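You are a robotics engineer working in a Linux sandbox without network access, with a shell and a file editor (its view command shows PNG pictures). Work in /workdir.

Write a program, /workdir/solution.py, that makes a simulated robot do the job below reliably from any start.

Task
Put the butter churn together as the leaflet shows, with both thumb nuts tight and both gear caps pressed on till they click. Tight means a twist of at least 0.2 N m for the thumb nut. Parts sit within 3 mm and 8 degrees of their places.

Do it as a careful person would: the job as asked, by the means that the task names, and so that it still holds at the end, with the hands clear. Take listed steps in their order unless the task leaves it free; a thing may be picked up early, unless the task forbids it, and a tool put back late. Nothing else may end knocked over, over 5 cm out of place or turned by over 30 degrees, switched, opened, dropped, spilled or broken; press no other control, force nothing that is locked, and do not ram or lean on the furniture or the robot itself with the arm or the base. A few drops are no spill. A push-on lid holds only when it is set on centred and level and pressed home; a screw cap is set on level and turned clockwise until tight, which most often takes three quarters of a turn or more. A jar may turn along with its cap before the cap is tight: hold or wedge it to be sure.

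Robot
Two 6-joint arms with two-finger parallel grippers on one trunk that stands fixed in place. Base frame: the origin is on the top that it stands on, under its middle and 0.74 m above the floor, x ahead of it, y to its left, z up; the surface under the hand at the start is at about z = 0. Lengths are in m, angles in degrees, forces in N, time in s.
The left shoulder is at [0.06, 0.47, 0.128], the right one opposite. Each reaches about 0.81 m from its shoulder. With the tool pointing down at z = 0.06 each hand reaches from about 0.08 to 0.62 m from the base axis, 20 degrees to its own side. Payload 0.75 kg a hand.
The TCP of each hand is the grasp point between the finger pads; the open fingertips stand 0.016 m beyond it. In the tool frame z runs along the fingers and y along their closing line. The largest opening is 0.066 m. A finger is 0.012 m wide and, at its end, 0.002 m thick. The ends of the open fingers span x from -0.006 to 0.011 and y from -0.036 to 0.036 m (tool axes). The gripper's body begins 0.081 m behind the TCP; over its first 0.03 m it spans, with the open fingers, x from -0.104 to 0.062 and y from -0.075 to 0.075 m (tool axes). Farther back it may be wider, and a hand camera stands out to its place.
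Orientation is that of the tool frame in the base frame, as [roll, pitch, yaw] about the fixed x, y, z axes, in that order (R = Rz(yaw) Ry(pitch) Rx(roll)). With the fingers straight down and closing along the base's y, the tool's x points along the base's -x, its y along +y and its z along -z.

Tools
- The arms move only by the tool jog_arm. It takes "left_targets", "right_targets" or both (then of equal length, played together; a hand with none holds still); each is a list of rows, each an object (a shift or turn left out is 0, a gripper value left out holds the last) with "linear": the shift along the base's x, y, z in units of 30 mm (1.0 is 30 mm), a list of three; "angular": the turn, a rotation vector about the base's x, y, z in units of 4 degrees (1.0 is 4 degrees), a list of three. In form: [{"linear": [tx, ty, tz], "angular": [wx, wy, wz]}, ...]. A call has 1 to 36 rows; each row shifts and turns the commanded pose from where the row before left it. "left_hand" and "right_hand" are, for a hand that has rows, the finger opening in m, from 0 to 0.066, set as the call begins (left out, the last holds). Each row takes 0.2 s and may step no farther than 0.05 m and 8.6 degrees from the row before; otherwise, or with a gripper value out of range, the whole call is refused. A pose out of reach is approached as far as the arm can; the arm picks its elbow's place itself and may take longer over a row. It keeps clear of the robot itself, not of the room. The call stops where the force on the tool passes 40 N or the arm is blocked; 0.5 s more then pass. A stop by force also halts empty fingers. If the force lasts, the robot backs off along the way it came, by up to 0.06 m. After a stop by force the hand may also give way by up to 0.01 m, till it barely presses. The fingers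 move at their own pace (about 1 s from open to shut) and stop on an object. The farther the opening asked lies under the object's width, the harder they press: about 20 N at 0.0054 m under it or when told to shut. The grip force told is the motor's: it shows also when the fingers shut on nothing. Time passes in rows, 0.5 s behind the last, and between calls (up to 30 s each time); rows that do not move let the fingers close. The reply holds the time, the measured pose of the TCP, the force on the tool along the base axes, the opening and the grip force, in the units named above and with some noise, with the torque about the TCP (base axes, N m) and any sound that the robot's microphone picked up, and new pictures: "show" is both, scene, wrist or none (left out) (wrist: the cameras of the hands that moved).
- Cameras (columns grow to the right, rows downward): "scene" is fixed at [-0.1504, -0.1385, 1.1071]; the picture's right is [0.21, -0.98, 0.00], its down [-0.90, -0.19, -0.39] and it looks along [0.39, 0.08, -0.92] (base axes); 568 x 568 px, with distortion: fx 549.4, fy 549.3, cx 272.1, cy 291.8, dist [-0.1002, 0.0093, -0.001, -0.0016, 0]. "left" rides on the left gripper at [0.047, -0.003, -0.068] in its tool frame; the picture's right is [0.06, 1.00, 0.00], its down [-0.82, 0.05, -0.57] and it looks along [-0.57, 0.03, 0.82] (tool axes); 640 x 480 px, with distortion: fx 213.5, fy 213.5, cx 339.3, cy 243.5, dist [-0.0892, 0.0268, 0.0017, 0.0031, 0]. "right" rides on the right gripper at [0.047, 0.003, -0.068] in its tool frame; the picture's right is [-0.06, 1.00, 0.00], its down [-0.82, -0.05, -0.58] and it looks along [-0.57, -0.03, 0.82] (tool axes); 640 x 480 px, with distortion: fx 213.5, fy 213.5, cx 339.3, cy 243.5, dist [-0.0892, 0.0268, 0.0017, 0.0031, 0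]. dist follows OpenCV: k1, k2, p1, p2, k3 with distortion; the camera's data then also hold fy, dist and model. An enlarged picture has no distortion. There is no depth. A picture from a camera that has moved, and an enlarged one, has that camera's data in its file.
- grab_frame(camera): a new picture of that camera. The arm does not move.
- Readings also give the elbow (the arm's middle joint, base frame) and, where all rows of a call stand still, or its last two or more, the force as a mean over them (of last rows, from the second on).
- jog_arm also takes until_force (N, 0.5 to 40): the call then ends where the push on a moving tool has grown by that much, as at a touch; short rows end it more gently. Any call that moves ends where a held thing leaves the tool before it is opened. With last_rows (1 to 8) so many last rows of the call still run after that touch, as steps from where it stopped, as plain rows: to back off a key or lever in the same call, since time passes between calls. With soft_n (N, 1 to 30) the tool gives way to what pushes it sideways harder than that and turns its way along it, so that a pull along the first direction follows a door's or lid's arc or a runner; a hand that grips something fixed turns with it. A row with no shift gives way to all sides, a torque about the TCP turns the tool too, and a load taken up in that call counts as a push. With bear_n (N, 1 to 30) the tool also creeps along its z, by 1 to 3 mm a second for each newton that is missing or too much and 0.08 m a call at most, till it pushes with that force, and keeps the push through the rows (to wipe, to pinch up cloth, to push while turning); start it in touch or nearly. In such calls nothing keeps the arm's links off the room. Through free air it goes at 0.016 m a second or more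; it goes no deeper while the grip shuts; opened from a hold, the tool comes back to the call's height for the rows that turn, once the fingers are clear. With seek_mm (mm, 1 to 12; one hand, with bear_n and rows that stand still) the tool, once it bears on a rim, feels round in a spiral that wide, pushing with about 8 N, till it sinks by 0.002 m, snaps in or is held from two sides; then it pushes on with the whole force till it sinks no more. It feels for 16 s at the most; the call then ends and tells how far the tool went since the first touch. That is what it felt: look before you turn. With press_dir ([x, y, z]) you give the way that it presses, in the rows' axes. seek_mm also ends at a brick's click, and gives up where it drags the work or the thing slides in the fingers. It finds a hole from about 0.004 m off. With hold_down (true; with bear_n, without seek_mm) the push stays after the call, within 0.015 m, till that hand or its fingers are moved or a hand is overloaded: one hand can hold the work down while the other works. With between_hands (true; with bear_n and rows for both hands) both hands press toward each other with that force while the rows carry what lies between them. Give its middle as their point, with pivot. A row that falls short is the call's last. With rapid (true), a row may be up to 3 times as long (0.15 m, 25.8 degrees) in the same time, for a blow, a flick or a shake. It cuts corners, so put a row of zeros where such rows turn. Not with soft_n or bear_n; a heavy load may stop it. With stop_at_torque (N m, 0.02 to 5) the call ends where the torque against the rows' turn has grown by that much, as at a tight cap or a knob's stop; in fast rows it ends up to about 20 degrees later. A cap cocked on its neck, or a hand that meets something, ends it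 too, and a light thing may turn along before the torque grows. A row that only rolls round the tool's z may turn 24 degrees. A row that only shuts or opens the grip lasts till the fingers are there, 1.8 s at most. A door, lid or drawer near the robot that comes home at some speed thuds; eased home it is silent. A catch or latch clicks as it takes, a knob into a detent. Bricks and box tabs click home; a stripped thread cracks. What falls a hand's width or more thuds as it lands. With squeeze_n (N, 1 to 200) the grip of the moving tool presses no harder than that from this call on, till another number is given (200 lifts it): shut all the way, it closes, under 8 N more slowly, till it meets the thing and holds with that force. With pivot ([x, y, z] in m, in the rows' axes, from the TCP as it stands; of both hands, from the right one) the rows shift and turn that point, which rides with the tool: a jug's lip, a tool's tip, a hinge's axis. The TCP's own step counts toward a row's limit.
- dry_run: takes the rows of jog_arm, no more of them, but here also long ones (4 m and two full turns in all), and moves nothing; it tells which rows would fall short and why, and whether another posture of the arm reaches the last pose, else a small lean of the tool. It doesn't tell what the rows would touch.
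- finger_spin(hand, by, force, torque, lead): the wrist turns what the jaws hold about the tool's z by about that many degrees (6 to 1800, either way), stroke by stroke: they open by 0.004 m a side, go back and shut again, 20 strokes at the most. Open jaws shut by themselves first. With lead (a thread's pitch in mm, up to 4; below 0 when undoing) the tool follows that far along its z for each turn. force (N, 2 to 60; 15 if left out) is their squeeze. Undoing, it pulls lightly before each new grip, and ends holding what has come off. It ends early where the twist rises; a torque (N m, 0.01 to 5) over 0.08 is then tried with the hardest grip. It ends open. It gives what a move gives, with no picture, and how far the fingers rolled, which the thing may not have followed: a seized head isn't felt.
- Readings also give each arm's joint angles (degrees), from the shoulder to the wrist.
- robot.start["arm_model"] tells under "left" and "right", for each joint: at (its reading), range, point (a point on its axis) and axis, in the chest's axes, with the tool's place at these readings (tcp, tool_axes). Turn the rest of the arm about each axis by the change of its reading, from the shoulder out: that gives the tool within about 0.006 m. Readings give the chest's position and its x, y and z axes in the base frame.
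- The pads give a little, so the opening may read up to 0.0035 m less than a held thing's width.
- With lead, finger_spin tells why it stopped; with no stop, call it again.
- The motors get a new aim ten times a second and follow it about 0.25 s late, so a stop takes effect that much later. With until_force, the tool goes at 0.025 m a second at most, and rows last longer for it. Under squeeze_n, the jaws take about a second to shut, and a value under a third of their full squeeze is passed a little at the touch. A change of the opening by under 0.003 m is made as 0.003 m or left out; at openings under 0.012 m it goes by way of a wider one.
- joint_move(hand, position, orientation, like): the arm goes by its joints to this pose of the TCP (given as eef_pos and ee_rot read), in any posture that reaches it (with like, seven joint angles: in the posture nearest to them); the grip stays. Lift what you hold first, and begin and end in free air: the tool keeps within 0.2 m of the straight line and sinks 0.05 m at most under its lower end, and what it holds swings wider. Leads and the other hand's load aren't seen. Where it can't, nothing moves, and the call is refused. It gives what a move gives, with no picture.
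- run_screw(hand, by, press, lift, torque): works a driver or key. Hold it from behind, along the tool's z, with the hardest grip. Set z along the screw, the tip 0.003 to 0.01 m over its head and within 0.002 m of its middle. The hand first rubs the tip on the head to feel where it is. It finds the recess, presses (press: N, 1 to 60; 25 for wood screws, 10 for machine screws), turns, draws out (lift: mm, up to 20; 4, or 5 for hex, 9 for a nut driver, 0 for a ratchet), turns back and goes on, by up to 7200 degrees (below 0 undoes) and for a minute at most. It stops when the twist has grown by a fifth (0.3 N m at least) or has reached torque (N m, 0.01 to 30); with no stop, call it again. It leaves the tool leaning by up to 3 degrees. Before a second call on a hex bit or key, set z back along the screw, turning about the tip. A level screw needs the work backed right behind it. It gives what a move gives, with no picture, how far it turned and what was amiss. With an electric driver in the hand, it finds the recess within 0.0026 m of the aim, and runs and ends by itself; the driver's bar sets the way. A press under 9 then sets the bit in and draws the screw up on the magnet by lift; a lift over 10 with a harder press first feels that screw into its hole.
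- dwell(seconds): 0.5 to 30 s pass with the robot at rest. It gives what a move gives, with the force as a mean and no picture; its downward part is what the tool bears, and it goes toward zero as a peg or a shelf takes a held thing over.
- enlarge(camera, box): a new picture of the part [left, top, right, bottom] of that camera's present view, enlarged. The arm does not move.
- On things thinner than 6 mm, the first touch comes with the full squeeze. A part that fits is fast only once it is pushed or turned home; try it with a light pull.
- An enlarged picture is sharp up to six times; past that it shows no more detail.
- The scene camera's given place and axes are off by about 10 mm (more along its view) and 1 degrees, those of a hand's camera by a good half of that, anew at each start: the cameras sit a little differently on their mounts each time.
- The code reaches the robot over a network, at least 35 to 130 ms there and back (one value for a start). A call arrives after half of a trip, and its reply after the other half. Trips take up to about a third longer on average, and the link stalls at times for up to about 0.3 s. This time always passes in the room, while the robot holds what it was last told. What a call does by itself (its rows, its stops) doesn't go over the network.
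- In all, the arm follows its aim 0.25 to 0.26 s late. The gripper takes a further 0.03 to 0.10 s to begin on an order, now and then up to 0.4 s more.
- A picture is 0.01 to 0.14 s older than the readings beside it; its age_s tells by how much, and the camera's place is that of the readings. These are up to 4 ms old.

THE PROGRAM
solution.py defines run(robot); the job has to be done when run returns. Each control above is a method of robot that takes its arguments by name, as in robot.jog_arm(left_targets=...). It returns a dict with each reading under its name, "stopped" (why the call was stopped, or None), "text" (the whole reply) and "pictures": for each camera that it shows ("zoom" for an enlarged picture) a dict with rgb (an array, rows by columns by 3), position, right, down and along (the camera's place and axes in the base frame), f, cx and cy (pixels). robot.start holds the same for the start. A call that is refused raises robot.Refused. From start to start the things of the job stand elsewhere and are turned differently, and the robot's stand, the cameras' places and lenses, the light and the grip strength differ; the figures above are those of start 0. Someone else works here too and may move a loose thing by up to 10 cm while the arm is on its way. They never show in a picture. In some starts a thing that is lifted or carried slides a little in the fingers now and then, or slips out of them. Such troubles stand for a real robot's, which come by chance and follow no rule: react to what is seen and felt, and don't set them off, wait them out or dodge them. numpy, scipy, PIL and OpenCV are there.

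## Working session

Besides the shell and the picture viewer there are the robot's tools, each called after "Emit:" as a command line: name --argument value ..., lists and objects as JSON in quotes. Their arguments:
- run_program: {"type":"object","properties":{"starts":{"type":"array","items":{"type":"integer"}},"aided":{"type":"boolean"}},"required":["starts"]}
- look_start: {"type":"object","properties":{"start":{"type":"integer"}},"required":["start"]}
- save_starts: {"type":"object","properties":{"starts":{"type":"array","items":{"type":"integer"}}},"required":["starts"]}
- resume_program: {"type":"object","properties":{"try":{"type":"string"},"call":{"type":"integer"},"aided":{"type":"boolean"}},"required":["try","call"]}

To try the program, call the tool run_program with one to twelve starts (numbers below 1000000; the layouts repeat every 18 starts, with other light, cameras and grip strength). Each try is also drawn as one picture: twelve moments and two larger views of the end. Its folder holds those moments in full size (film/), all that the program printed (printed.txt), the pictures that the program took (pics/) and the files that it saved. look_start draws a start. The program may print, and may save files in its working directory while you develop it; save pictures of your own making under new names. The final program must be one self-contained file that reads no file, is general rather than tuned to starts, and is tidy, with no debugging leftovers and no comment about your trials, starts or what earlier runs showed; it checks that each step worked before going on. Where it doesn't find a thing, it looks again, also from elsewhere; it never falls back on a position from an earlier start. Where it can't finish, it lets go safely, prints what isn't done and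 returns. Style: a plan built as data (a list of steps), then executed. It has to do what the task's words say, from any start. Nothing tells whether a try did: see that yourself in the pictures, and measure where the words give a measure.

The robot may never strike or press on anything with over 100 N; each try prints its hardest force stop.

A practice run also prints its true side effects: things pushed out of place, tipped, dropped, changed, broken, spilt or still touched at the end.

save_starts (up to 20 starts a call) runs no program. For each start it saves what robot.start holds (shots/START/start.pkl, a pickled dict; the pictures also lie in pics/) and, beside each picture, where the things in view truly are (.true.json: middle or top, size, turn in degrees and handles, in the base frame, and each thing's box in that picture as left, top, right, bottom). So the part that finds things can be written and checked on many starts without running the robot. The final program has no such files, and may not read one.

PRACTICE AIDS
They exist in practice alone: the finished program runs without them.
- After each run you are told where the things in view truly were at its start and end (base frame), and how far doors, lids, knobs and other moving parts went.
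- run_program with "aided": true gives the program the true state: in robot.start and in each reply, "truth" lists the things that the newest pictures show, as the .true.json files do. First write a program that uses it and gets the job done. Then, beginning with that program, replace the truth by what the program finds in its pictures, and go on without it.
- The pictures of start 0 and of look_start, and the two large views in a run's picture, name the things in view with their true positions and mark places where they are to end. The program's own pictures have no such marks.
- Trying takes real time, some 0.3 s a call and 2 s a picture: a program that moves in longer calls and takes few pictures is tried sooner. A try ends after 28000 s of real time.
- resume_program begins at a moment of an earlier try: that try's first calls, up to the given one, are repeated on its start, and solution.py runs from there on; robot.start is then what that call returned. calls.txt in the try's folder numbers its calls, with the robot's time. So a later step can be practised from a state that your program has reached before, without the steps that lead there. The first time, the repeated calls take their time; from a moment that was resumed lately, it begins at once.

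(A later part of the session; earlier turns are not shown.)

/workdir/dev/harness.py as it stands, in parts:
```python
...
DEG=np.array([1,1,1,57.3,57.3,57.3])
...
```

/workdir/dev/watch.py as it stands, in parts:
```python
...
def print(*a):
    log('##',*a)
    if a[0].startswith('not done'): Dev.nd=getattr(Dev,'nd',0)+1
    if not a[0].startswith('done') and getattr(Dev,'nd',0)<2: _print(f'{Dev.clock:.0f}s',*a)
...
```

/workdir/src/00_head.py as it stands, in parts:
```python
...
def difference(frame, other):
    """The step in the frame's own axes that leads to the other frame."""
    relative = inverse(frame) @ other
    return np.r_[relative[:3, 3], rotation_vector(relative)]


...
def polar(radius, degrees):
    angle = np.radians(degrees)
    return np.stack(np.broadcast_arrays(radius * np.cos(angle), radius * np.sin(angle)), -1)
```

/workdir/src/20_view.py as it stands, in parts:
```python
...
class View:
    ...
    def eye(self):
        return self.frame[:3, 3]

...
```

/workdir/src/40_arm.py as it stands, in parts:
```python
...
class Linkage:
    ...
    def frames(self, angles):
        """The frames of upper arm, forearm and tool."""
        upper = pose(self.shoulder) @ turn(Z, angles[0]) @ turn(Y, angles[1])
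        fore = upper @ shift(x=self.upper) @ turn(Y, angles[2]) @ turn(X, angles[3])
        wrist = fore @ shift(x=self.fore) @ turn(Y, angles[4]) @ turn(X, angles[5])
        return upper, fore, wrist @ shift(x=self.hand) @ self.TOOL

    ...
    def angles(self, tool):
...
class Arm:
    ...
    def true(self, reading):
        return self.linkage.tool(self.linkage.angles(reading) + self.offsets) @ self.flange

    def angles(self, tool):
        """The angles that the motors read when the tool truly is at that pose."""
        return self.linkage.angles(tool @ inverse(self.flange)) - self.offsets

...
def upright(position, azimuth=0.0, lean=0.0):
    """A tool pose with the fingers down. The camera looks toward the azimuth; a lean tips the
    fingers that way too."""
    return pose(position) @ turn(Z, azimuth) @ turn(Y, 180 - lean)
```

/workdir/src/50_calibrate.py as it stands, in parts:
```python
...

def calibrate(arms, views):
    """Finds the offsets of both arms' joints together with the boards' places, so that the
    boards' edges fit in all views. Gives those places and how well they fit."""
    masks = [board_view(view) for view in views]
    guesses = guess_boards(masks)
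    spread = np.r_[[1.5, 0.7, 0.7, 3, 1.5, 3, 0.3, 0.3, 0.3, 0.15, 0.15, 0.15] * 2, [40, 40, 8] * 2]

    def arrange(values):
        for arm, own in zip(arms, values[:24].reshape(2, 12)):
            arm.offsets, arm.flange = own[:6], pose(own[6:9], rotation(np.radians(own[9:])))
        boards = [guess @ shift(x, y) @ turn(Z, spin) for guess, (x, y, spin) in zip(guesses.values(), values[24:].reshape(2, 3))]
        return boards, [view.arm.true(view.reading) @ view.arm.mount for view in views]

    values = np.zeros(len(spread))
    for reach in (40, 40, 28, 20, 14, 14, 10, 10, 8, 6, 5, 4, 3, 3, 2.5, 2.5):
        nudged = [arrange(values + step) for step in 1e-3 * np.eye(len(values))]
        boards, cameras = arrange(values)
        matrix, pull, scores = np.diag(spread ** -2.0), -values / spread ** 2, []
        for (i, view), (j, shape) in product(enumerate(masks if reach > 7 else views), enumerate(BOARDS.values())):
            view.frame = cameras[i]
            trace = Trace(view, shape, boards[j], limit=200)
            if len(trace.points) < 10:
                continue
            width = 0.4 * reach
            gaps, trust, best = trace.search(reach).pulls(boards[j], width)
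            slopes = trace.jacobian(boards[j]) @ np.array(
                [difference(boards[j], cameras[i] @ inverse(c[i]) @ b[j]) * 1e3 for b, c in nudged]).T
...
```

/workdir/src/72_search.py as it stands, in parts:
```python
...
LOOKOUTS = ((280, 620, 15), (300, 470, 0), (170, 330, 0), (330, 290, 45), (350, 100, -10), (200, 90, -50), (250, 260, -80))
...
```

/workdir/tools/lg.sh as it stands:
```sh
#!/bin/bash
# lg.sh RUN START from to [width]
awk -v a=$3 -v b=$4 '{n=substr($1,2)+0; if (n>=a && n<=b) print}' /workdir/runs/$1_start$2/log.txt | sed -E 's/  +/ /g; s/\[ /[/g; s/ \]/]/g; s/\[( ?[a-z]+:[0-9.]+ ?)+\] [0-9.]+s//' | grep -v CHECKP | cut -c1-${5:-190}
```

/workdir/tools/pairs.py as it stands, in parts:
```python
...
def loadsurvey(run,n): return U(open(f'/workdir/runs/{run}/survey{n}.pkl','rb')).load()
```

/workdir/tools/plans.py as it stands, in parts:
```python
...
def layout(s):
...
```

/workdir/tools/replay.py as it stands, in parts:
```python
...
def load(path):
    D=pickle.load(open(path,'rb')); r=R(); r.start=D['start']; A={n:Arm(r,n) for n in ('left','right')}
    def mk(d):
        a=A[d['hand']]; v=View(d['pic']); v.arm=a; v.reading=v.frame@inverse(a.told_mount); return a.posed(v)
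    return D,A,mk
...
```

View /tmp/m.jpg

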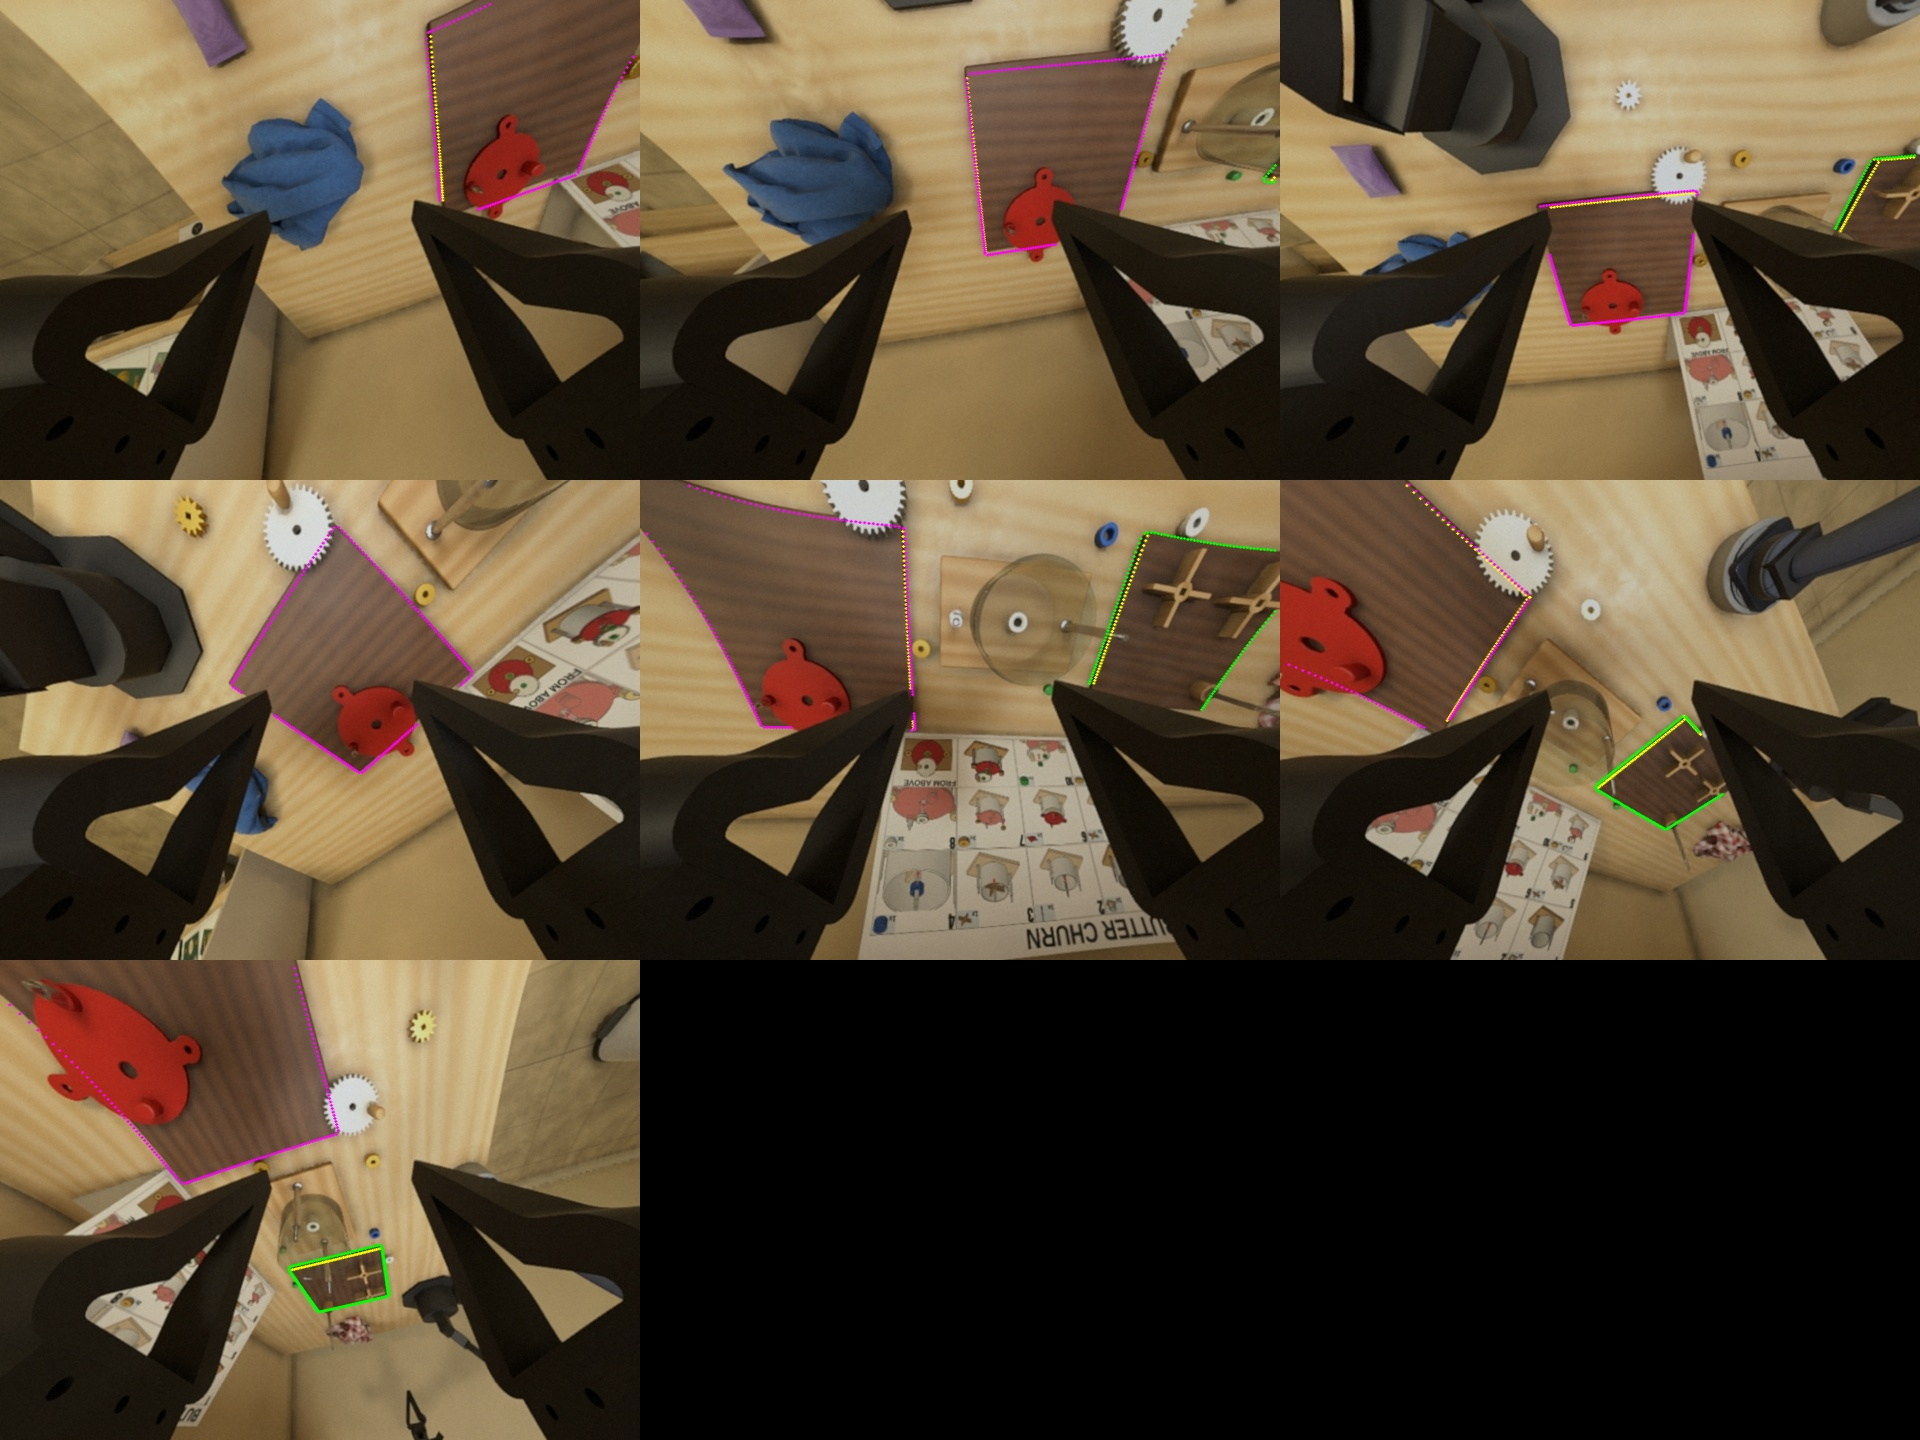

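```bash
cd /workdir; cat > /tmp/c8.py <<'EOF'
exec(open('/workdir/tools/pairs.py').read())
src=open('/workdir/src/50_calibrate.py').read(); src=src[src.index('def calibrate'):]
A='[1.5, 0.7, 0.7, 3, 1.5, 3, 0.3, 0.3, 0.3, 0.15, 0.15, 0.15]'; B='(40, 40, 28, 20, 14, 14, 10, 10, 8, 6, 5, 4, 3, 3, 2.5, 2.5)'
variants={'base':src,'long':src.replace(B,'(40, 40, 28, 20, 14, 14, 10, 10, 8, 8, 8, 7, 7, 7, 7, 6, 6, 5, 5, 4, 4, 3, 3, 2.5, 2.5)'),
 'wide':src.replace(A,'[2, 1, 1, 5, 2.5, 4, 0.3, 0.3, 0.3, 0.15, 0.15, 0.15]'),
 'flange':src.replace(A,'[2, 1, 1, 5, 2.5, 4, 1, 1, 1, 0.5, 0.5, 0.5]'),
 'masks6':src.replace('reach > 7','reach > 4.5')}
for run,n in (('025_start8',1),('025_start8',2),('025_start16',1),('025_start7',1),('025_start0',1)):
    for name,s in variants.items():
        scene,views,wanted=loadsurvey(run,n); exec(s); t=time.time(); b,sc=calibrate(scene.arms,views)
        print(run,n,name,'%.2f'%sc,[a.offsets.round(1) for a in scene.arms],(difference(np.eye(4),scene.arms[1].flange)*DEG).round(1),[p[:2,3].round() for p in b.values()])
EOF
python3 /tmp/c8.py | sed 's/array//g; s/  */ /g'; python3 - <<'EOF'
import json
T=json.load(open('/workdir/shots/8/pics/000_scene.true.json')); T=T if isinstance(T,list) else T['things']
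print([(t['name'],t['centre']) for t in T if 'board' in t['name']])
EOF
```

```text
025_start8 1 base 0.65 [([-0.2, 0.2, -0.2, 2.2, 0.4, 1.8]), ([-2.1, -0.7, 0.4, 6.7, -0.1, -0.4])] [ 0. -0.1 -0. -0.1 -0.1 -0. ] [([320., 253.]), ([ 366., -310.])]
025_start8 1 long 0.74 [([-0.5, 0.3, -0.2, 2.2, 0.5, 1.8]), ([-2.1, -0.3, -0.1, 7.2, 0.4, 0.1])] [-0.1 -0. 0. -0.2 -0.2 0. ] [([319., 252.]), ([ 357., -309.])]
025_start8 1 wide 0.65 [([-0.2, 0.2, -0.2, 2.2, 0.4, 1.8]), ([-2.1, -0.7, 0.4, 6.7, -0.1, -0.4])] [ 0. -0.1 -0. -0.1 -0.1 -0. ] [([320., 253.]), ([ 365., -310.])]
025_start8 1 flange 0.65 [([-0.2, 0.2, -0.2, 2.2, 0.4, 1.7]), ([-2.1, -0.7, 0.4, 6.7, -0.1, -0.5])] [ 0.1 -1.2 -0.2 -0.2 -0.1 -0. ] [([320., 253.]), ([ 366., -310.])]
025_start8 1 masks6 0.66 [([-0.2, 0.2, -0.1, 2.2, 0.4, 1.8]), ([-2. , -0.7, 0.3, 6.7, 0.1, -0.1])] [ 0. -0.1 -0. -0.2 -0.1 -0. ] [([320., 253.]), ([ 365., -311.])]
025_start8 2 base 0.80 [([-0.5, 0.6, -0.5, 2.1, 0.6, 1.8]), ([-2. , -0.1, -0.3, 7.2, 0.5, 0.3])] [-0.1 0.1 0. -0.2 -0.2 0. ] [([318., 252.]), ([ 356., -308.])]
025_start8 2 long 0.80 [([-0.5, 0.6, -0.5, 2.1, 0.6, 1.8]), ([-2. , -0.1, -0.3, 7.2, 0.5, 0.3])] [-0.1 0.1 0. -0.2 -0.2 0. ] [([318., 252.]), ([ 356., -308.])]
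025_start8 2 wide 0.80 [([-0.5, 0.6, -0.6, 2.1, 0.6, 1.8]), ([-2. , -0.1, -0.3, 7.2, 0.5, 0.3])] [-0.1 0.1 0. -0.2 -0.2 0. ] [([318., 252.]), ([ 356., -308.])]
025_start8 2 flange 0.80 [([-0.6, 0.6, -0.6, 2.1, 0.6, 1.8]), ([-2. , -0.1, -0.3, 7.2, 0.6, 0.3])] [-0. 0.1 0.5 -0.2 -0.3 0. ] [([318., 252.]), ([ 356., -308.])]
025_start8 2 masks6 0.80 [([-0.5, 0.6, -0.5, 2.1, 0.6, 1.8]), ([-2. , -0.1, -0.3, 7.2, 0.5, 0.3])] [-0.1 0.1 0. -0.2 -0.2 0. ] [([318., 252.]), ([ 356., -308.])]
025_start16 1 base 0.65 [([ 0. , 0.1, -0.4, -1.7, -0.5, 0.2]), ([ 0.2, 0.4, -0.6, -0.8, -1.1, 1.3])] [ 0.1 -0. -0. -0.2 -0. 0. ] [([326., 240.]), ([ 369., -317.])]
025_start16 1 long 0.80 [([ 0.7, -0.1, -0.2, -1.7, -0.6, 0.2]), ([ 0.3, 0.3, -0.3, -0.5, -1.2, 2. ])] [-0.1 0.1 0. -0.2 -0.1 0. ] [([329., 243.]), ([ 363., -315.])]
025_start16 1 wide 0.66 [([ 0.7, -0.4, 0. , -1.7, -0.8, 0.1]), ([ 0.3, 0.3, -0.6, -0.9, -1.1, 1.5])] [ 0.1 0. -0. -0.2 0. 0. ] [([329., 243.]), ([ 370., -317.])]
025_start16 1 flange 0.66 [([ 0.7, -0.4, 0.1, -1.7, -0.8, 0.1]), ([ 0.3, 0.3, -0.7, -1. , -1. , 1.4])] [ 0.5 -0.1 -0.2 -0.4 0.1 0. ] [([330., 243.]), ([ 370., -317.])]
025_start16 1 masks6 0.71 [([ 0.8, -0.3, -0.1, -1.7, -0.7, 0.2]), ([ 0.3, 0.1, -0.3, -0.8, -1.2, 1.6])] [ 0.1 -0. -0. -0.2 0. 0. ] [([330., 243.]), ([ 367., -316.])]
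025_start7 1 base 0.76 [([ 1.3, -0.2, -0.2, -2.6, -0.3, -1.4]), ([ 1.1, -0.1, 0. , -2.4, -1.8, 0.2])] [ 0. 0.1 0. -0.3 0.1 0. ] [([342., 136.]), ([ 367., -415.])]
025_start7 1 long 0.79 [([ 1.3, -0.2, -0.2, -2.6, -0.2, -1.4]), ([ 1.1, -0.2, 0.1, -2.3, -1.9, 0.4])] [-0. 0.1 0. -0.2 0.1 0. ] [([341., 136.]), ([ 366., -414.])]
025_start7 1 wide 0.76 [([ 1.4, -0.2, -0.2, -2.6, -0.3, -1.4]), ([ 1.1, -0.2, 0. , -2.4, -1.9, 0.3])] [ 0. 0.1 0. -0.3 0.1 0. ] [([342., 136.]), ([ 367., -415.])]
025_start7 1 flange 0.76 [([ 1.3, -0.3, -0.1, -2.5, -0.3, -1.4]), ([ 1.1, -0.2, -0.1, -2.5, -1.8, 0.2])] [-0. -0. 0.2 -0.4 0.2 0. ] [([342., 136.]), ([ 367., -415.])]
025_start7 1 masks6 0.78 [([ 1.3, -0.2, -0.2, -2.6, -0.3, -1.4]), ([ 1.1, -0.2, 0.1, -2.3, -1.9, 0.4])] [-0. 0.1 0. -0.2 0.1 0. ] [([342., 136.]), ([ 366., -414.])]
025_start0 1 base 0.88 [([ 0.3, -0.4, 0. , -1.1, -1.1, -1.7]), ([-0.2, 0.3, -0.6, -0.2, -0.3, 2.3])] [-0.2 0.2 -0. -0.2 -0.1 0. ] [([293., 284.]), ([ 311., -267.])]
025_start0 1 long 0.88 [([ 0.3, -0.4, 0. , -1.1, -1.1, -1.7]), ([-0.2, 0.3, -0.6, -0.2, -0.3, 2.3])] [-0.2 0.2 -0. -0.2 -0.1 0. ] [([293., 284.]), ([ 311., -267.])]
025_start0 1 wide 0.88 [([ 0.3, -0.4, 0. , -1.1, -1.1, -1.7]), ([-0.2, 0.4, -0.6, -0.2, -0.3, 2.3])] [-0.2 0.2 -0. -0.2 -0.1 0. ] [([293., 284.]), ([ 311., -267.])]
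025_start0 1 flange 0.88 [([ 0.2, -0.4, 0.1, -1.1, -1.2, -1.7]), ([-0.2, 0.4, -0.6, -0.2, -0.3, 2.2])] [-0.4 0.4 -0.2 -0.2 -0.1 0. ] [([293., 284.]), ([ 311., -267.])]
025_start0 1 masks6 0.88 [([ 0.3, -0.4, 0. , -1.1, -1.1, -1.7]), ([-0.2, 0.3, -0.6, -0.2, -0.3, 2.3])] [-0.2 0.2 -0. -0.2 -0.1 0. ] [([293., 284.]), ([ 311., -267.])]
[('dasher board', [0.32, 0.248, 0.018]), ('lid board', [0.358, -0.315, 0.006])]
```

```bash
cd /workdir; cat > /tmp/c8.py <<'EOF'
exec(open('/workdir/tools/pairs.py').read())
src=open('/workdir/src/50_calibrate.py').read(); src=src[src.index('def calibrate'):]
B='for reach in (40, 40, 28, 20, 14, 14, 10, 10, 8, 6, 5, 4, 3, 3, 2.5, 2.5):'
def var(m,v): return src.replace(B,f'for pictures, reach in [*product([masks], {m}), *product([views], {v})]:').replace('masks if reach > 7 else views','pictures')
variants={'long':var((40, 40, 28, 20, 14, 14, 10, 10, 8, 8, 8),(7, 7, 7, 7, 6, 6, 5, 5, 4, 4, 3, 3, 2.5, 2.5)),
'v12':var((40, 40, 28, 20, 14, 14, 10, 10),(12,12,12,10,10,10,8,8,8,6,6,6,5,5,4,4,3,3,2.5,2.5)),
'v16':var((40, 40, 28, 20, 14, 14),(16,16,16,13,13,13,10,10,10,8,8,8,6,6,6,5,5,4,4,3,3,2.5,2.5))}
L=sorted(glob.glob('/workdir/runs/025*/survey*.pkl')+glob.glob('/workdir/runs/024_start[35]/survey*.pkl'))[int(sys.argv[1])::2]
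for f in L:
    run,n=f.split('/')[-2],f[-5]; out=[]
    for name,s in variants.items():
        scene,views,wanted=loadsurvey(run,n); exec(s); t=time.time(); b,sc=calibrate(scene.arms,views); out.append(f'{name} {sc:.2f} {np.concatenate([p[:2,3].round() for p in b.values()])}')
    print(run,n,' '.join(out))
EOF
(python3 /tmp/c8.py 0 > /tmp/o0 &  python3 /tmp/c8.py 1 > /tmp/o1; wait); sort /tmp/o0 /tmp/o1 | sed 's/array//g; s/  */ /g; s/\. / /g'
```

```text
024_start3 1 long 0.79 [ 327 284 327 -289.] v12 0.79 [ 327 284 327 -289.] v16 0.79 [ 327 284 327 -289.]
024_start5 1 long 0.86 [ 289 269 310 -265.] v12 0.86 [ 289 269 310 -265.] v16 0.86 [ 289 269 310 -265.]
024_start5 2 long 0.87 [ 288 269 310 -265.] v12 0.87 [ 288 269 310 -265.] v16 0.87 [ 288 269 310 -265.]
025_start0 1 long 0.88 [ 293 284 311 -267.] v12 0.88 [ 293 284 311 -267.] v16 0.88 [ 293 284 311 -267.]
025_start1 1 long 0.84 [ 340 235 353 -341.] v12 0.84 [ 340 235 353 -341.] v16 0.84 [ 340 235 353 -341.]
025_start1 2 long 0.83 [ 339 236 353 -341.] v12 0.83 [ 339 236 353 -341.] v16 0.83 [ 339 236 353 -341.]
025_start12 1 long 0.88 [ 283 280 303 -258.] v12 0.88 [ 283 280 303 -258.] v16 0.88 [ 283 280 303 -258.]
025_start12 2 long 0.84 [ 283 280 303 -258.] v12 0.84 [ 283 280 303 -258.] v16 0.84 [ 283 280 303 -258.]
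025_start14 1 long 0.84 [ 325 26 361 -515.] v12 0.84 [ 325 26 361 -515.] v16 0.84 [ 325 26 361 -515.]
025_start14 3 long 0.83 [ 325 26 361 -515.] v12 0.83 [ 325 26 361 -515.] v16 0.83 [ 325 26 361 -515.]
025_start14 4 long 0.82 [ 325 26 361 -515.] v12 0.82 [ 325 26 361 -515.] v16 0.82 [ 325 26 361 -515.]
025_start15 1 long 0.79 [ 277 222 306 -317.] v12 0.79 [ 277 222 306 -317.] v16 0.79 [ 277 222 306 -317.]
025_start16 1 long 0.80 [ 329 243 363 -315.] v12 0.76 [ 329 243 364 -316.] v16 0.63 [ 326 239 374 -319.]
025_start16 2 long 0.81 [ 329 243 363 -315.] v12 0.81 [ 329 243 363 -315.] v16 0.81 [ 329 243 363 -315.]
025_start16 3 long 0.78 [ 329 243 363 -315.] v12 0.78 [ 329 243 363 -315.] v16 0.78 [ 329 243 363 -315.]
025_start2 1 long 0.87 [ 316 242 362 -312.] v12 0.87 [ 316 242 362 -312.] v16 0.87 [ 316 242 362 -312.]
025_start4 1 long 0.87 [ 345 142 370 -416.] v12 0.87 [ 345 142 370 -416.] v16 0.87 [ 345 142 370 -416.]
025_start7 1 long 0.79 [ 341 136 366 -414.] v12 0.79 [ 341 136 366 -414.] v16 0.79 [ 341 136 366 -414.]
025_start7 2 long 0.82 [ 341 137 365 -414.] v12 0.82 [ 341 137 365 -414.] v16 0.82 [ 341 137 365 -414.]
025_start7 3 long 0.86 [ 342 136 366 -414.] v12 0.86 [ 342 136 366 -414.] v16 0.86 [ 342 136 366 -414.]
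025_start7 4 long 0.84 [ 342 136 366 -414.] v12 0.84 [ 342 136 366 -414.] v16 0.84 [ 342 136 366 -414.]
025_start7 5 long 0.85 [ 341 137 365 -414.] v12 0.85 [ 341 137 365 -414.] v16 0.85 [ 341 137 365 -414.]
025_start8 1 long 0.74 [ 319 252 357 -309.] v12 0.73 [ 319 252 357 -309.] v16 0.73 [ 319 252 357 -309.]
025_start8 2 long 0.80 [ 318 252 356 -308.] v12 0.80 [ 318 252 356 -308.] v16 0.80 [ 318 252 356 -308.]
```

```bash
cd /workdir; cat > /tmp/el.py <<'EOF'
exec(open('/workdir/tools/pairs.py').read())
scene=layout(14); arm=scene.arms[0]; L=arm.linkage; print(L.upper,L.fore,L.hand,L.shoulder,L.limits)
for n in range(5):
    dx, dy = polar(25 * (n > 0), 137.5 * n); sw=15*((n+1)%3-1)
    print(n,[ (L.frames(arm.angles(upright((x+dx,min(y+dy,535),255),az+sw)))[1][:3,3].round().astype(int).tolist()) for x,y,az in LOOKOUTS])
print('park',L.frames(arm.angles(upright((240,540,260))))[1][:3,3])
EOF
python3 /tmp/el.py; tools/lg.sh 025 15 380 100000 230 | grep -v "approach\|sink\|fit " | head -70
```

```text
305.9263473452393 300.0758070888088 199.74456187841517 [ 60. 470. 128.] [[-175.    175.  ]
 [-182.81   -8.81]
 [  -9.17  166.83]
 [-175.    175.  ]
 [-105.    121.  ]
 [-175.    175.  ]]
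0 [[-6, 450, 426], [1, 470, 428], [-13, 563, 410], [81, 456, 433], [172, 328, 375], [97, 369, 414], [49, 482, 434]]
1 [[-22, 443, 421], [-16, 464, 424], [-24, 584, 399], [60, 470, 434], [152, 350, 394], [87, 390, 422], [33, 501, 431]]
2 [[-5, 451, 426], [5, 476, 429], [5, 551, 418], [93, 445, 431], [185, 301, 351], [104, 344, 403], [63, 467, 434]]
3 [[7, 455, 429], [17, 467, 431], [-29, 555, 408], [84, 456, 433], [174, 339, 380], [97, 383, 419], [46, 483, 433]]
4 [[-27, 441, 420], [-23, 472, 422], [-5, 580, 406], [66, 465, 434], [157, 334, 384], [90, 371, 416], [43, 493, 433]]
park [-36.66 432.41 415.81]
[413 447s] INSPECT crank wheel height -0.6 miss [0.8 -0.2 -0.6] TRUE [330. -52. 158.] foot 135 yaw -85 tilt 0 TRUE [274. -56. 72.] foot 0 yaw -85 tilt 0
[413 447s] ## done: set the crank wheel onto the lid's axle
[413 447s] STEP 12 set a gear cap onto the shaft
[413 447s] WAY gear cap [377. 80. 8.] left cost 14.6 jaws 33 pick az 91 slant 16 slack 17 | end az -69 slant 20 slack 15 at [270. -58. 149.] 1.5s
[419 463s] loose gear cap s=0.65 n=172 d= [0.3 7.2 9. 91.7 12.1 -11.4] mid [377.4 80.6 9.8] yaw -9 tilt 87 TRUE [381. 78. 8.] foot -4 yaw 177 tilt 87 
[419 463s] WAY gear cap [377. 81. 10.] left cost 49.1 jaws 33 pick az 90 slant 17 slack 13 | end az 81 slant 70 slack 2 at [270. -58. 149.] 7.9s
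[433 486s] load gear cap s=0.68 n=88 d= [-0.1 1.1 2.1 -0.2 0.1 -0.5] mid [377.9 79.9 10.4] yaw -0 tilt 87 open 16.1 grip 32.8 TRUE [381. 78. 8.] foot -4 yaw 178 tilt 87 
[434 488s] ## setback (set a gear cap onto the shaft): the gear cap sits askew in the fingers
[437 492s] load gear cap s=0.65 n=88 d= [-0. -0. -0. -0.1 -0. 1.5] mid [378.2 79.5 55.5] yaw 1 tilt 86 open 16.1 grip 32.8 TRUE [382. 78. 54.] foot 41 yaw 177 tilt 87 
[458 510s] STEP 12 set a gear cap onto the shaft
[458 510s] WAY gear cap [385. 239. 20.] left cost 11.4 jaws 33 pick az -121 slant 18 slack 38 | end az -69 slant 20 slack 15 at [270. -58. 149.] 1.2s
[464 527s] loose gear cap s=0.68 n=216 d= [-2. 2.2 0.5 -1.6 2. -6.3] mid [383. 241. 20.] yaw -7 tilt 1 TRUE [388. 238. 19.] foot 12 yaw 63 tilt 0 
[464 527s] WAY gear cap [383. 241. 20.] left cost 11.1 jaws 33 pick az -30 slant 20 slack 15 | end az -69 slant 20 slack 15 at [270. -58. 149.] 1.2s
[475 541s] load gear cap s=0.69 n=67 d= [-0.9 -1.4 0.5 -0. -1.3 0.] mid [381.8 239.4 20.7] yaw 0 tilt 1 open 16.1 grip 33.3 TRUE [387. 237. 19.] foot 12 yaw 63 tilt 0 
[478 546s] load gear cap s=0.68 n=67 d= [0.1 -0.1 -0.1 -0.1 -0.1 0.] mid [276.7 -57.7 193.8] yaw -38 tilt 1 open 16.1 grip 33.1 TRUE [281. -60. 192.] foot 185 yaw 25 tilt 1 
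[484 553s] load gear cap s=0.68 n=67 d= [-0.1 0.1 -0. 0.1 -0. 0.] mid [266.9 -57.6 194.7] yaw -38 tilt 0 open 16.1 grip 32.8 TRUE [271. -60. 193.] foot 186 yaw 25 tilt 1 
[519 582s] INSPECT gear cap height 1.3 miss [-0.2 0.1 1.3] TRUE [274. -56. 156.] foot 149 yaw 25 tilt 0 TRUE [274. -56. 72.] foot 0 yaw -85 tilt 0
[519 582s] ## done: set a gear cap onto the shaft
[519 582s] STEP 13 press the shaft's cap home
[531 596s] >> jog_arm None heard: snap
[531 596s] bear 12 [268.8 -56.7 180.] F [0.6 -1. 12.2]
[532 600s] bear 20 [269.3 -57.3 179.7] F [-1. 2.9 21.7]
[533 603s] bear 30 [269.8 -58.3 179.9] F [-3.4 10.2 31.7]
[547 615s] INSPECT gear cap height 0.1 miss [0.3 -0.2 0.1] TRUE [274. -57. 155.] foot 148 yaw 25 tilt 0 TRUE [274. -56. 72.] foot 0 yaw -85 tilt 0
[547 615s] ## done: press the shaft's cap home
[547 615s] STEP 14 set the other gear cap onto the axle
[547 615s] WAY gear cap [378. 81. 10.] left cost 40.8 jaws 33 pick az 90 slant 17 slack 14 | end az 65 slant 70 slack 21 at [325. -50. 149.] 6.5s
[552 634s] loose gear cap s=0.62 n=168 d= [-1.4 0.2 -1.6 3. -0.2 0.4] mid [376.5 82.7 9.9] yaw 0 tilt 90 TRUE [380. 80. 8.] foot -3 yaw 180 tilt 90 
[552 634s] WAY gear cap [376. 83. 10.] FERRY left cost 60.8 jaws 33 pick az 90 slant 0 slack 23 | end az 45 slant 25 slack 32 at [139. 48. 7.] 8.1s
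[565 655s] load gear cap s=0.64 n=69 d= [-0.7 0.8 1.5 -1. 0. -0.] mid [376.2 82.9 9.8] yaw -0 tilt 89 open 16.1 grip 32.9 TRUE [380. 80. 8.] foot -3 yaw 179 tilt 90 
[568 661s] load gear cap s=0.59 n=68 d= [-0.1 -0.1 -0.2 0. 0.2 -0.] mid [139.2 44.4 67.4] yaw -44 tilt 63 open 16.1 grip 32.5 TRUE [143. 43. 67.] foot 53 yaw 122 tilt 64 
[586 676s] WAY gear cap [134. 43. 11.] FERRY left cost 60.4 jaws 33 pick az -135 slant 25 slack 32 | end az -135 slant 25 slack 32 at [139. 48. 7.] 8.0s
[591 697s] loose gear cap s=0.66 n=108 d= [-3.9 1.6 1. 21.1 -6.9 32.4] mid [130.6 45.3 10.6] yaw -13 tilt 87 TRUE [134. 42. 8.] foot -3 yaw 135 tilt 90 
[591 697s] WAY gear cap [131. 45. 11.] FERRY left cost 76.4 jaws 33 pick az -136 slant 23 slack 31 | end az -135 slant 45 slack 35 at [139. 48. 7.] 7.0s
[607 719s] load gear cap s=0.76 n=47 d= [-1.8 1.7 0.5 0.5 -0.4 0.] mid [127.3 47.5 9.4] yaw -0 tilt 87 open 15.6 grip 32.9 TRUE [131. 45. 9.] foot -2 yaw 134 tilt 90 
[610 722s] load gear cap s=0.82 n=46 d= [-0. -0.1 0.1 -0.3 0. -0.] mid [134.4 37.1 57.9] yaw 1 tilt 64 open 15.6 grip 33.0 TRUE [138. 35. 57.] foot 44 yaw 127 tilt 67 
[628 737s] WAY gear cap [136. 42. 10.] left cost 36.3 jaws 33 pick az -135 slant 5 slack 34 | end az -115 slant 70 slack 22 at [325. -50. 149.] 6.5s
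[633 756s] loose gear cap s=0.72 n=155 d= [-3.6 3.7 3. 14.8 -17.4 12.8] mid [129.9 43.3 9.1] yaw 14 tilt 87 TRUE [134. 42. 8.] foot 0 yaw 136 tilt 87 
[633 756s] WAY gear cap [130. 43. 9.] FERRY left cost 77.3 jaws 33 pick az -134 slant 23 slack 33 | end az -135 slant 45 slack 35 at [139. 48. 7.] 6.6s
[648 776s] load gear cap s=0.64 n=46 d= [0.3 -0.1 -0.8 2. -0.5 -0.] mid [129.4 44.4 9.2] yaw 1 tilt 89 open 16.1 grip 32.8 TRUE [133. 42. 8.] foot 0 yaw 137 tilt 87 
[651 779s] load gear cap s=0.71 n=46 d= [0.1 0. -0.1 -0.3 -0.2 -0.] mid [133. 38.7 58.4] yaw 1 tilt 64 open 16.1 grip 33.2 TRUE [137. 37. 58.] foot 47 yaw 136 tilt 63 
[669 794s] WAY gear cap [136. 43. 10.] left cost 36.3 jaws 33 pick az -134 slant 6 slack 34 | end az -115 slant 70 slack 22 at [325. -50. 149.] 6.7s
[674 813s] loose gear cap s=0.48 n=156 d= [-0.9 1.4 2.4 15.9 -16.8 6.3] mid [132.7 41.6 9.1] yaw 7 tilt 88 TRUE [135. 39. 8.] foot -1 yaw 136 tilt 90 
[674 813s] WAY gear cap [132. 42. 9.] FERRY right cost 53.2 jaws 33 pick az -133 slant 8 slack 16 | end az 15 slant 50 slack 36 at [131. -138. 5.] 8.6s
[681 841s] loose gear cap s=0.62 n=162 d= [2.2 -0.8 5.1 6.2 -6.4 4.1] mid [130.6 36.4 9.7] yaw 4 tilt 91 TRUE [135. 39. 8.] foot -1 yaw 136 tilt 90 
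[681 841s] WAY gear cap [131. 36. 10.] FERRY right cost 50.0 jaws 33 pick az -133 slant 2 slack 22 | end az 15 slant 50 slack 36 at [131. -138. 5.] 8.7s
[698 865s] load gear cap s=0.55 n=57 d= [1.2 -0. 0.1 -0.4 -0.1 -0.] mid [131.1 36.2 10.5] yaw -0 tilt 90 open 15.9 grip 32.6 TRUE [135. 39. 9.] foot -1 yaw 136 tilt 90 
[699 866s] ## setback (set the other gear cap onto the axle): the right arm has no free way
[700 868s] ## setback (set the other gear cap onto the axle): the right arm has no free way
[701 870s] ## setback (set the other gear cap onto the axle): the right arm has no free way
[704 876s] ## not done: set the other gear cap onto the axle
[704 876s] ## not done: press the axle's cap home
```

View /workdir/runs/025_start14/film/08_265s.png

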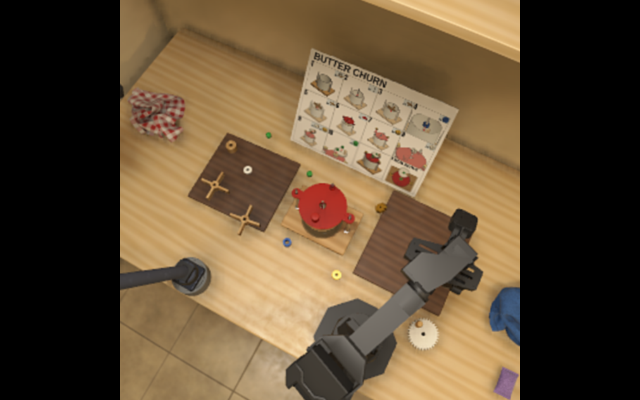

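```bash
cd /workdir; tools/lg.sh 025 4 0 100000 170 | grep "stroke\|##" | sed 's/TRUE.*foot/foot/; s/ F \[[^]]*\]//' | head -60; tools/lg.sh 025 0 226 360 170 | grep "stroke\|##" | sed 's/TRUE.*foot/foot/; s/ F \[[^]]*\]//' | tail -12; cat runs/025_start4/printed.txt | tail
```

```text
[95 126s] ## done: set the lid onto the posts
[150 184s] ## done: set a thumb nut onto the left post
[177 216s] stroke 332 asked 0.15 stopped False spin 165 T [-0.14, -0.06, 0.08] open 24.9 22.5 foot 131 yaw 34 tilt 0
[191 237s] stroke 331 asked 0.15 stopped False spin 165 T [-0.06, 0.02, 0.06] open 25.1 22.3 foot 130 yaw 66 tilt 0
[197 252s] stroke 332 asked 0.15 stopped False spin 165 T [-0.05, 0.1, 0.06] open 25.1 22.0 foot 129 yaw 103 tilt 0
[203 267s] stroke 332 asked 0.15 stopped False spin 165 T [0.05, -0.07, 0.03] open 25.8 22.3 foot 128 yaw 134 tilt 0
[217 288s] stroke 330 asked 0.15 stopped False spin 166 T [0.04, 0.12, 0.05] open 25.9 22.4 foot 127 yaw 166 tilt 0
[225 305s] stroke 332 asked 0.15 stopped False spin 166 T [-0.02, -0.08, 0.05] open 26.0 22.1 foot 127 yaw -165 tilt 0
[239 325s] stroke 331 asked 0.15 stopped True spin 58 T [-0.03, 0.02, -0.26] open 25.1 22.1 foot 126 yaw -4 tilt 0
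[249 337s] stroke 16 asked 0.28 stopped True spin -154 T [0.01, 0.09, -0.11] open 25.1 22.3 foot 126 yaw -5 tilt 0
[260 349s] stroke 16 asked 0.28 stopped True spin -151 T [-0.19, 0.02, 0.03] open 25.1 22.3 foot 126 yaw -5 tilt 0
[261 352s] stroke 24 asked None stopped False spin -128 T [-0.04, -0.02, 0.2] open 24.6 22.4 foot 126 yaw -5 tilt 0
[268 358s] ## done: tighten the left thumb nut
[336 423s] ## done: set the other thumb nut onto the right post
[351 449s] stroke 332 asked 0.15 stopped False spin 165 T [-0.02, 0.17, 0.04] open 25.1 21.5 foot 131 yaw 91 tilt 0
[362 468s] stroke 331 asked 0.15 stopped False spin 166 T [-0.09, -0.01, 0.08] open 25.1 22.3 foot 130 yaw 125 tilt 0
[372 487s] stroke 331 asked 0.15 stopped False spin 166 T [-0.05, -0.1, 0.06] open 25.1 22.0 foot 129 yaw 161 tilt 0
[378 502s] stroke 332 asked 0.15 stopped False spin 165 T [-0.05, -0.1, 0.06] open 25.1 22.0 foot 128 yaw -162 tilt 0
[384 517s] stroke 332 asked 0.15 stopped False spin 165 T [-0.01, -0.06, 0.04] open 25.1 22.1 foot 127 yaw -127 tilt 0
[396 536s] stroke 331 asked 0.15 stopped False spin 165 T [-0.02, 0.0, 0.08] open 25.1 21.7 foot 127 yaw -90 tilt 0
[405 553s] stroke 331 asked 0.15 stopped True spin 61 T [-0.07, 0.0, -0.17] open 24.9 21.9 foot 126 yaw 53 tilt 0
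[415 566s] stroke 16 asked 0.28 stopped False spin -150 T [-0.07, 0.03, 0.25] open 25.1 22.0 foot 126 yaw 49 tilt 0
[421 572s] stroke 332 asked 0.15 stopped True spin -149 T [0.04, -0.01, -0.21] open 25.1 22.3 foot 126 yaw 45 tilt 0
[429 581s] stroke 16 asked 0.28 stopped False spin -150 T [-0.02, 0.02, 0.11] open 25.1 21.8 foot 126 yaw 45 tilt 0
[435 587s] stroke 331 asked 0.15 stopped True spin -146 T [-0.03, -0.02, -0.25] open 25.1 22.3 foot 126 yaw 43 tilt 0
[444 597s] stroke 16 asked 0.27 stopped False spin -150 T [-0.08, -0.03, 0.04] open 25.1 22.3 foot 126 yaw 43 tilt 0
[450 603s] stroke 331 asked 0.15 stopped True spin -145 T [-0.01, -0.04, -0.21] open 25.1 21.9 foot 126 yaw 43 tilt 0
[456 610s] stroke 16 asked 0.26 stopped False spin -151 T [-0.03, 0.0, 0.02] open 25.3 21.9 foot 126 yaw 42 tilt 0
[462 617s] stroke 332 asked 0.15 stopped True spin -144 T [0.01, -0.03, -0.24] open 25.1 22.0 foot 126 yaw 42 tilt 0
[469 625s] stroke 16 asked 0.25 stopped False spin -150 T [-0.01, 0.05, 0.01] open 25.3 22.5 foot 126 yaw 42 tilt 0
[475 632s] stroke 332 asked 0.15 stopped True spin -144 T [-0.04, -0.03, -0.2] open 25.1 21.6 foot 126 yaw 42 tilt 0
[481 639s] stroke 16 asked 0.24 stopped False spin -151 T [-0.07, 0.0, 0.11] open 25.6 22.0 foot 126 yaw 42 tilt 0
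[487 645s] stroke 331 asked 0.15 stopped True spin -144 T [-0.04, 0.01, -0.22] open 25.1 22.1 foot 126 yaw 42 tilt 0
[493 653s] stroke 16 asked 0.23 stopped False spin -151 T [-0.08, 0.0, 0.07] open 25.3 22.2 foot 126 yaw 42 tilt 0
[499 659s] stroke 332 asked 0.15 stopped True spin -143 T [-0.04, -0.01, -0.18] open 25.1 22.1 foot 126 yaw 42 tilt 0
[506 668s] stroke 16 asked 0.22 stopped False spin -151 T [-0.02, 0.03, 0.1] open 25.6 22.3 foot 126 yaw 41 tilt 0
[512 674s] stroke 332 asked 0.15 stopped True spin -143 T [0.01, -0.02, -0.24] open 25.1 22.0 foot 126 yaw 41 tilt 0
[518 682s] stroke 16 asked 0.21 stopped False spin -151 T [-0.02, 0.01, 0.1] open 25.6 21.7 foot 126 yaw 41 tilt 0
[524 688s] stroke 332 asked 0.15 stopped True spin -142 T [0.01, -0.01, -0.2] open 25.1 22.4 foot 126 yaw 40 tilt 0
[530 696s] stroke 16 asked 0.21 stopped False spin -151 T [-0.01, 0.0, 0.11] open 25.8 22.2 foot 126 yaw 40 tilt 0
[531 700s] stroke 24 asked None stopped False spin -127 T [0.04, -0.08, 0.28] open 25.8 22.1 foot 126 yaw 39 tilt 0
[538 705s] ## setback (tighten the right thumb nut): the thumb nut does not get tight
[559 729s] stroke 331 asked 0.15 stopped True spin -140 T [-0.04, -0.04, -0.2] open 25.1 22.0 foot 126 yaw 39 tilt 0
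[565 738s] stroke 16 asked 0.28 stopped False spin -151 T [-0.01, -0.02, 0.12] open 25.8 22.2 foot 126 yaw 38 tilt 0
[571 744s] stroke 331 asked 0.15 stopped True spin -139 T [0.01, 0.02, -0.29] open 25.1 22.0 foot 126 yaw 37 tilt 0
[581 755s] stroke 16 asked 0.28 stopped False spin -150 T [-0.01, -0.07, 0.09] open 25.1 21.8 foot 126 yaw 36 tilt 0
[595 767s] stroke 331 asked 0.15 stopped True spin -162 T [-0.02, -0.02, -0.18] open 26.0 21.8 foot 126 yaw 36 tilt 0
[601 774s] stroke 16 asked 0.27 stopped False spin -151 T [-0.1, -0.02, 0.13] open 26.0 22.2 foot 126 yaw 36 tilt 0
[607 780s] stroke 332 asked 0.15 stopped True spin -164 T [0.01, -0.01, -0.15] open 26.0 21.7 foot 126 yaw 36 tilt 0
[614 788s] stroke 16 asked 0.26 stopped False spin -150 T [-0.06, -0.03, 0.17] open 26.0 21.5 foot 126 yaw 35 tilt 0
[620 794s] stroke 332 asked 0.15 stopped True spin -164 T [-0.05, -0.04, -0.1] open 25.8 21.9 foot 126 yaw 35 tilt 0
[626 802s] stroke 16 asked 0.25 stopped False spin -151 T [-0.07, 0.01, 0.16] open 26.0 22.0 foot 126 yaw 35 tilt 0
[632 808s] stroke 332 asked 0.15 stopped True spin -163 T [0.02, -0.07, -0.1] open 25.9 21.4 foot 126 yaw 35 tilt 0
[638 813s] stroke 16 asked 0.24 stopped True spin -165 T [0.0, 0.01, -0.08] open 25.8 22.1 foot 126 yaw 35 tilt 0
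[644 821s] stroke 16 asked 0.23 stopped False spin -151 T [-0.04, -0.02, 0.12] open 26.0 22.4 foot 126 yaw 34 tilt 0
[650 826s] stroke 331 asked 0.15 stopped True spin -163 T [0.01, -0.02, -0.08] open 25.9 22.1 foot 126 yaw 34 tilt 0
[656 832s] stroke 16 asked 0.22 stopped True spin -166 T [-0.02, -0.01, -0.1] open 25.6 21.9 foot 126 yaw 34 tilt 0
[657 835s] stroke 24 asked None stopped False spin -143 T [-0.06, -0.04, 0.08] open 25.6 21.6 foot 126 yaw 34 tilt 0
[664 841s] ## done: tighten the right thumb nut
[276 378s] stroke 331 asked 0.15 stopped False spin 165 T [0.19, -0.06, 0.09] open 25.0 20.2 foot 128 yaw -12 tilt 0
[283 394s] stroke 331 asked 0.15 stopped False spin 165 T [0.16, -0.1, 0.06] open 25.0 20.5 foot 127 yaw 23 tilt 0
[297 416s] stroke 331 asked 0.15 stopped False spin 166 T [0.11, -0.01, 0.07] open 25.1 19.6 foot 127 yaw 58 tilt 0
[308 433s] stroke 331 asked 0.15 stopped True spin 43 T [0.02, 0.06, -0.2] open 25.0 19.9 foot 126 yaw -139 tilt 0
[316 445s] stroke 16 asked 0.28 stopped False spin -150 T [0.02, 0.04, 0.06] open 25.4 20.2 foot 126 yaw -145 tilt 0
[322 451s] stroke 331 asked 0.15 stopped True spin -163 T [-0.04, -0.01, -0.18] open 25.2 20.0 foot 126 yaw -147 tilt 0
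[328 459s] stroke 16 asked 0.28 stopped False spin -151 T [-0.06, -0.08, 0.24] open 25.7 20.2 foot 126 yaw -148 tilt 0
[334 465s] stroke 332 asked 0.15 stopped True spin -162 T [-0.03, 0.01, -0.16] open 25.1 20.2 foot 126 yaw -148 tilt 0
[342 473s] stroke 16 asked 0.27 stopped True spin -159 T [0.06, 0.04, -0.08] open 25.1 19.4 foot 126 yaw -148 tilt 0
[348 481s] stroke 16 asked 0.26 stopped True spin -159 T [0.04, 0.11, -0.05] open 25.1 19.7 foot 126 yaw -149 tilt 0
[349 484s] stroke 24 asked None stopped False spin -136 T [-0.07, -0.11, 0.19] open 24.4 19.9 foot 126 yaw -149 tilt 0
[356 489s] ## done: tighten the left thumb nut
705s setback (tighten the right thumb nut): the thumb nut does not get tight
end 848.2 s 665 calls
```

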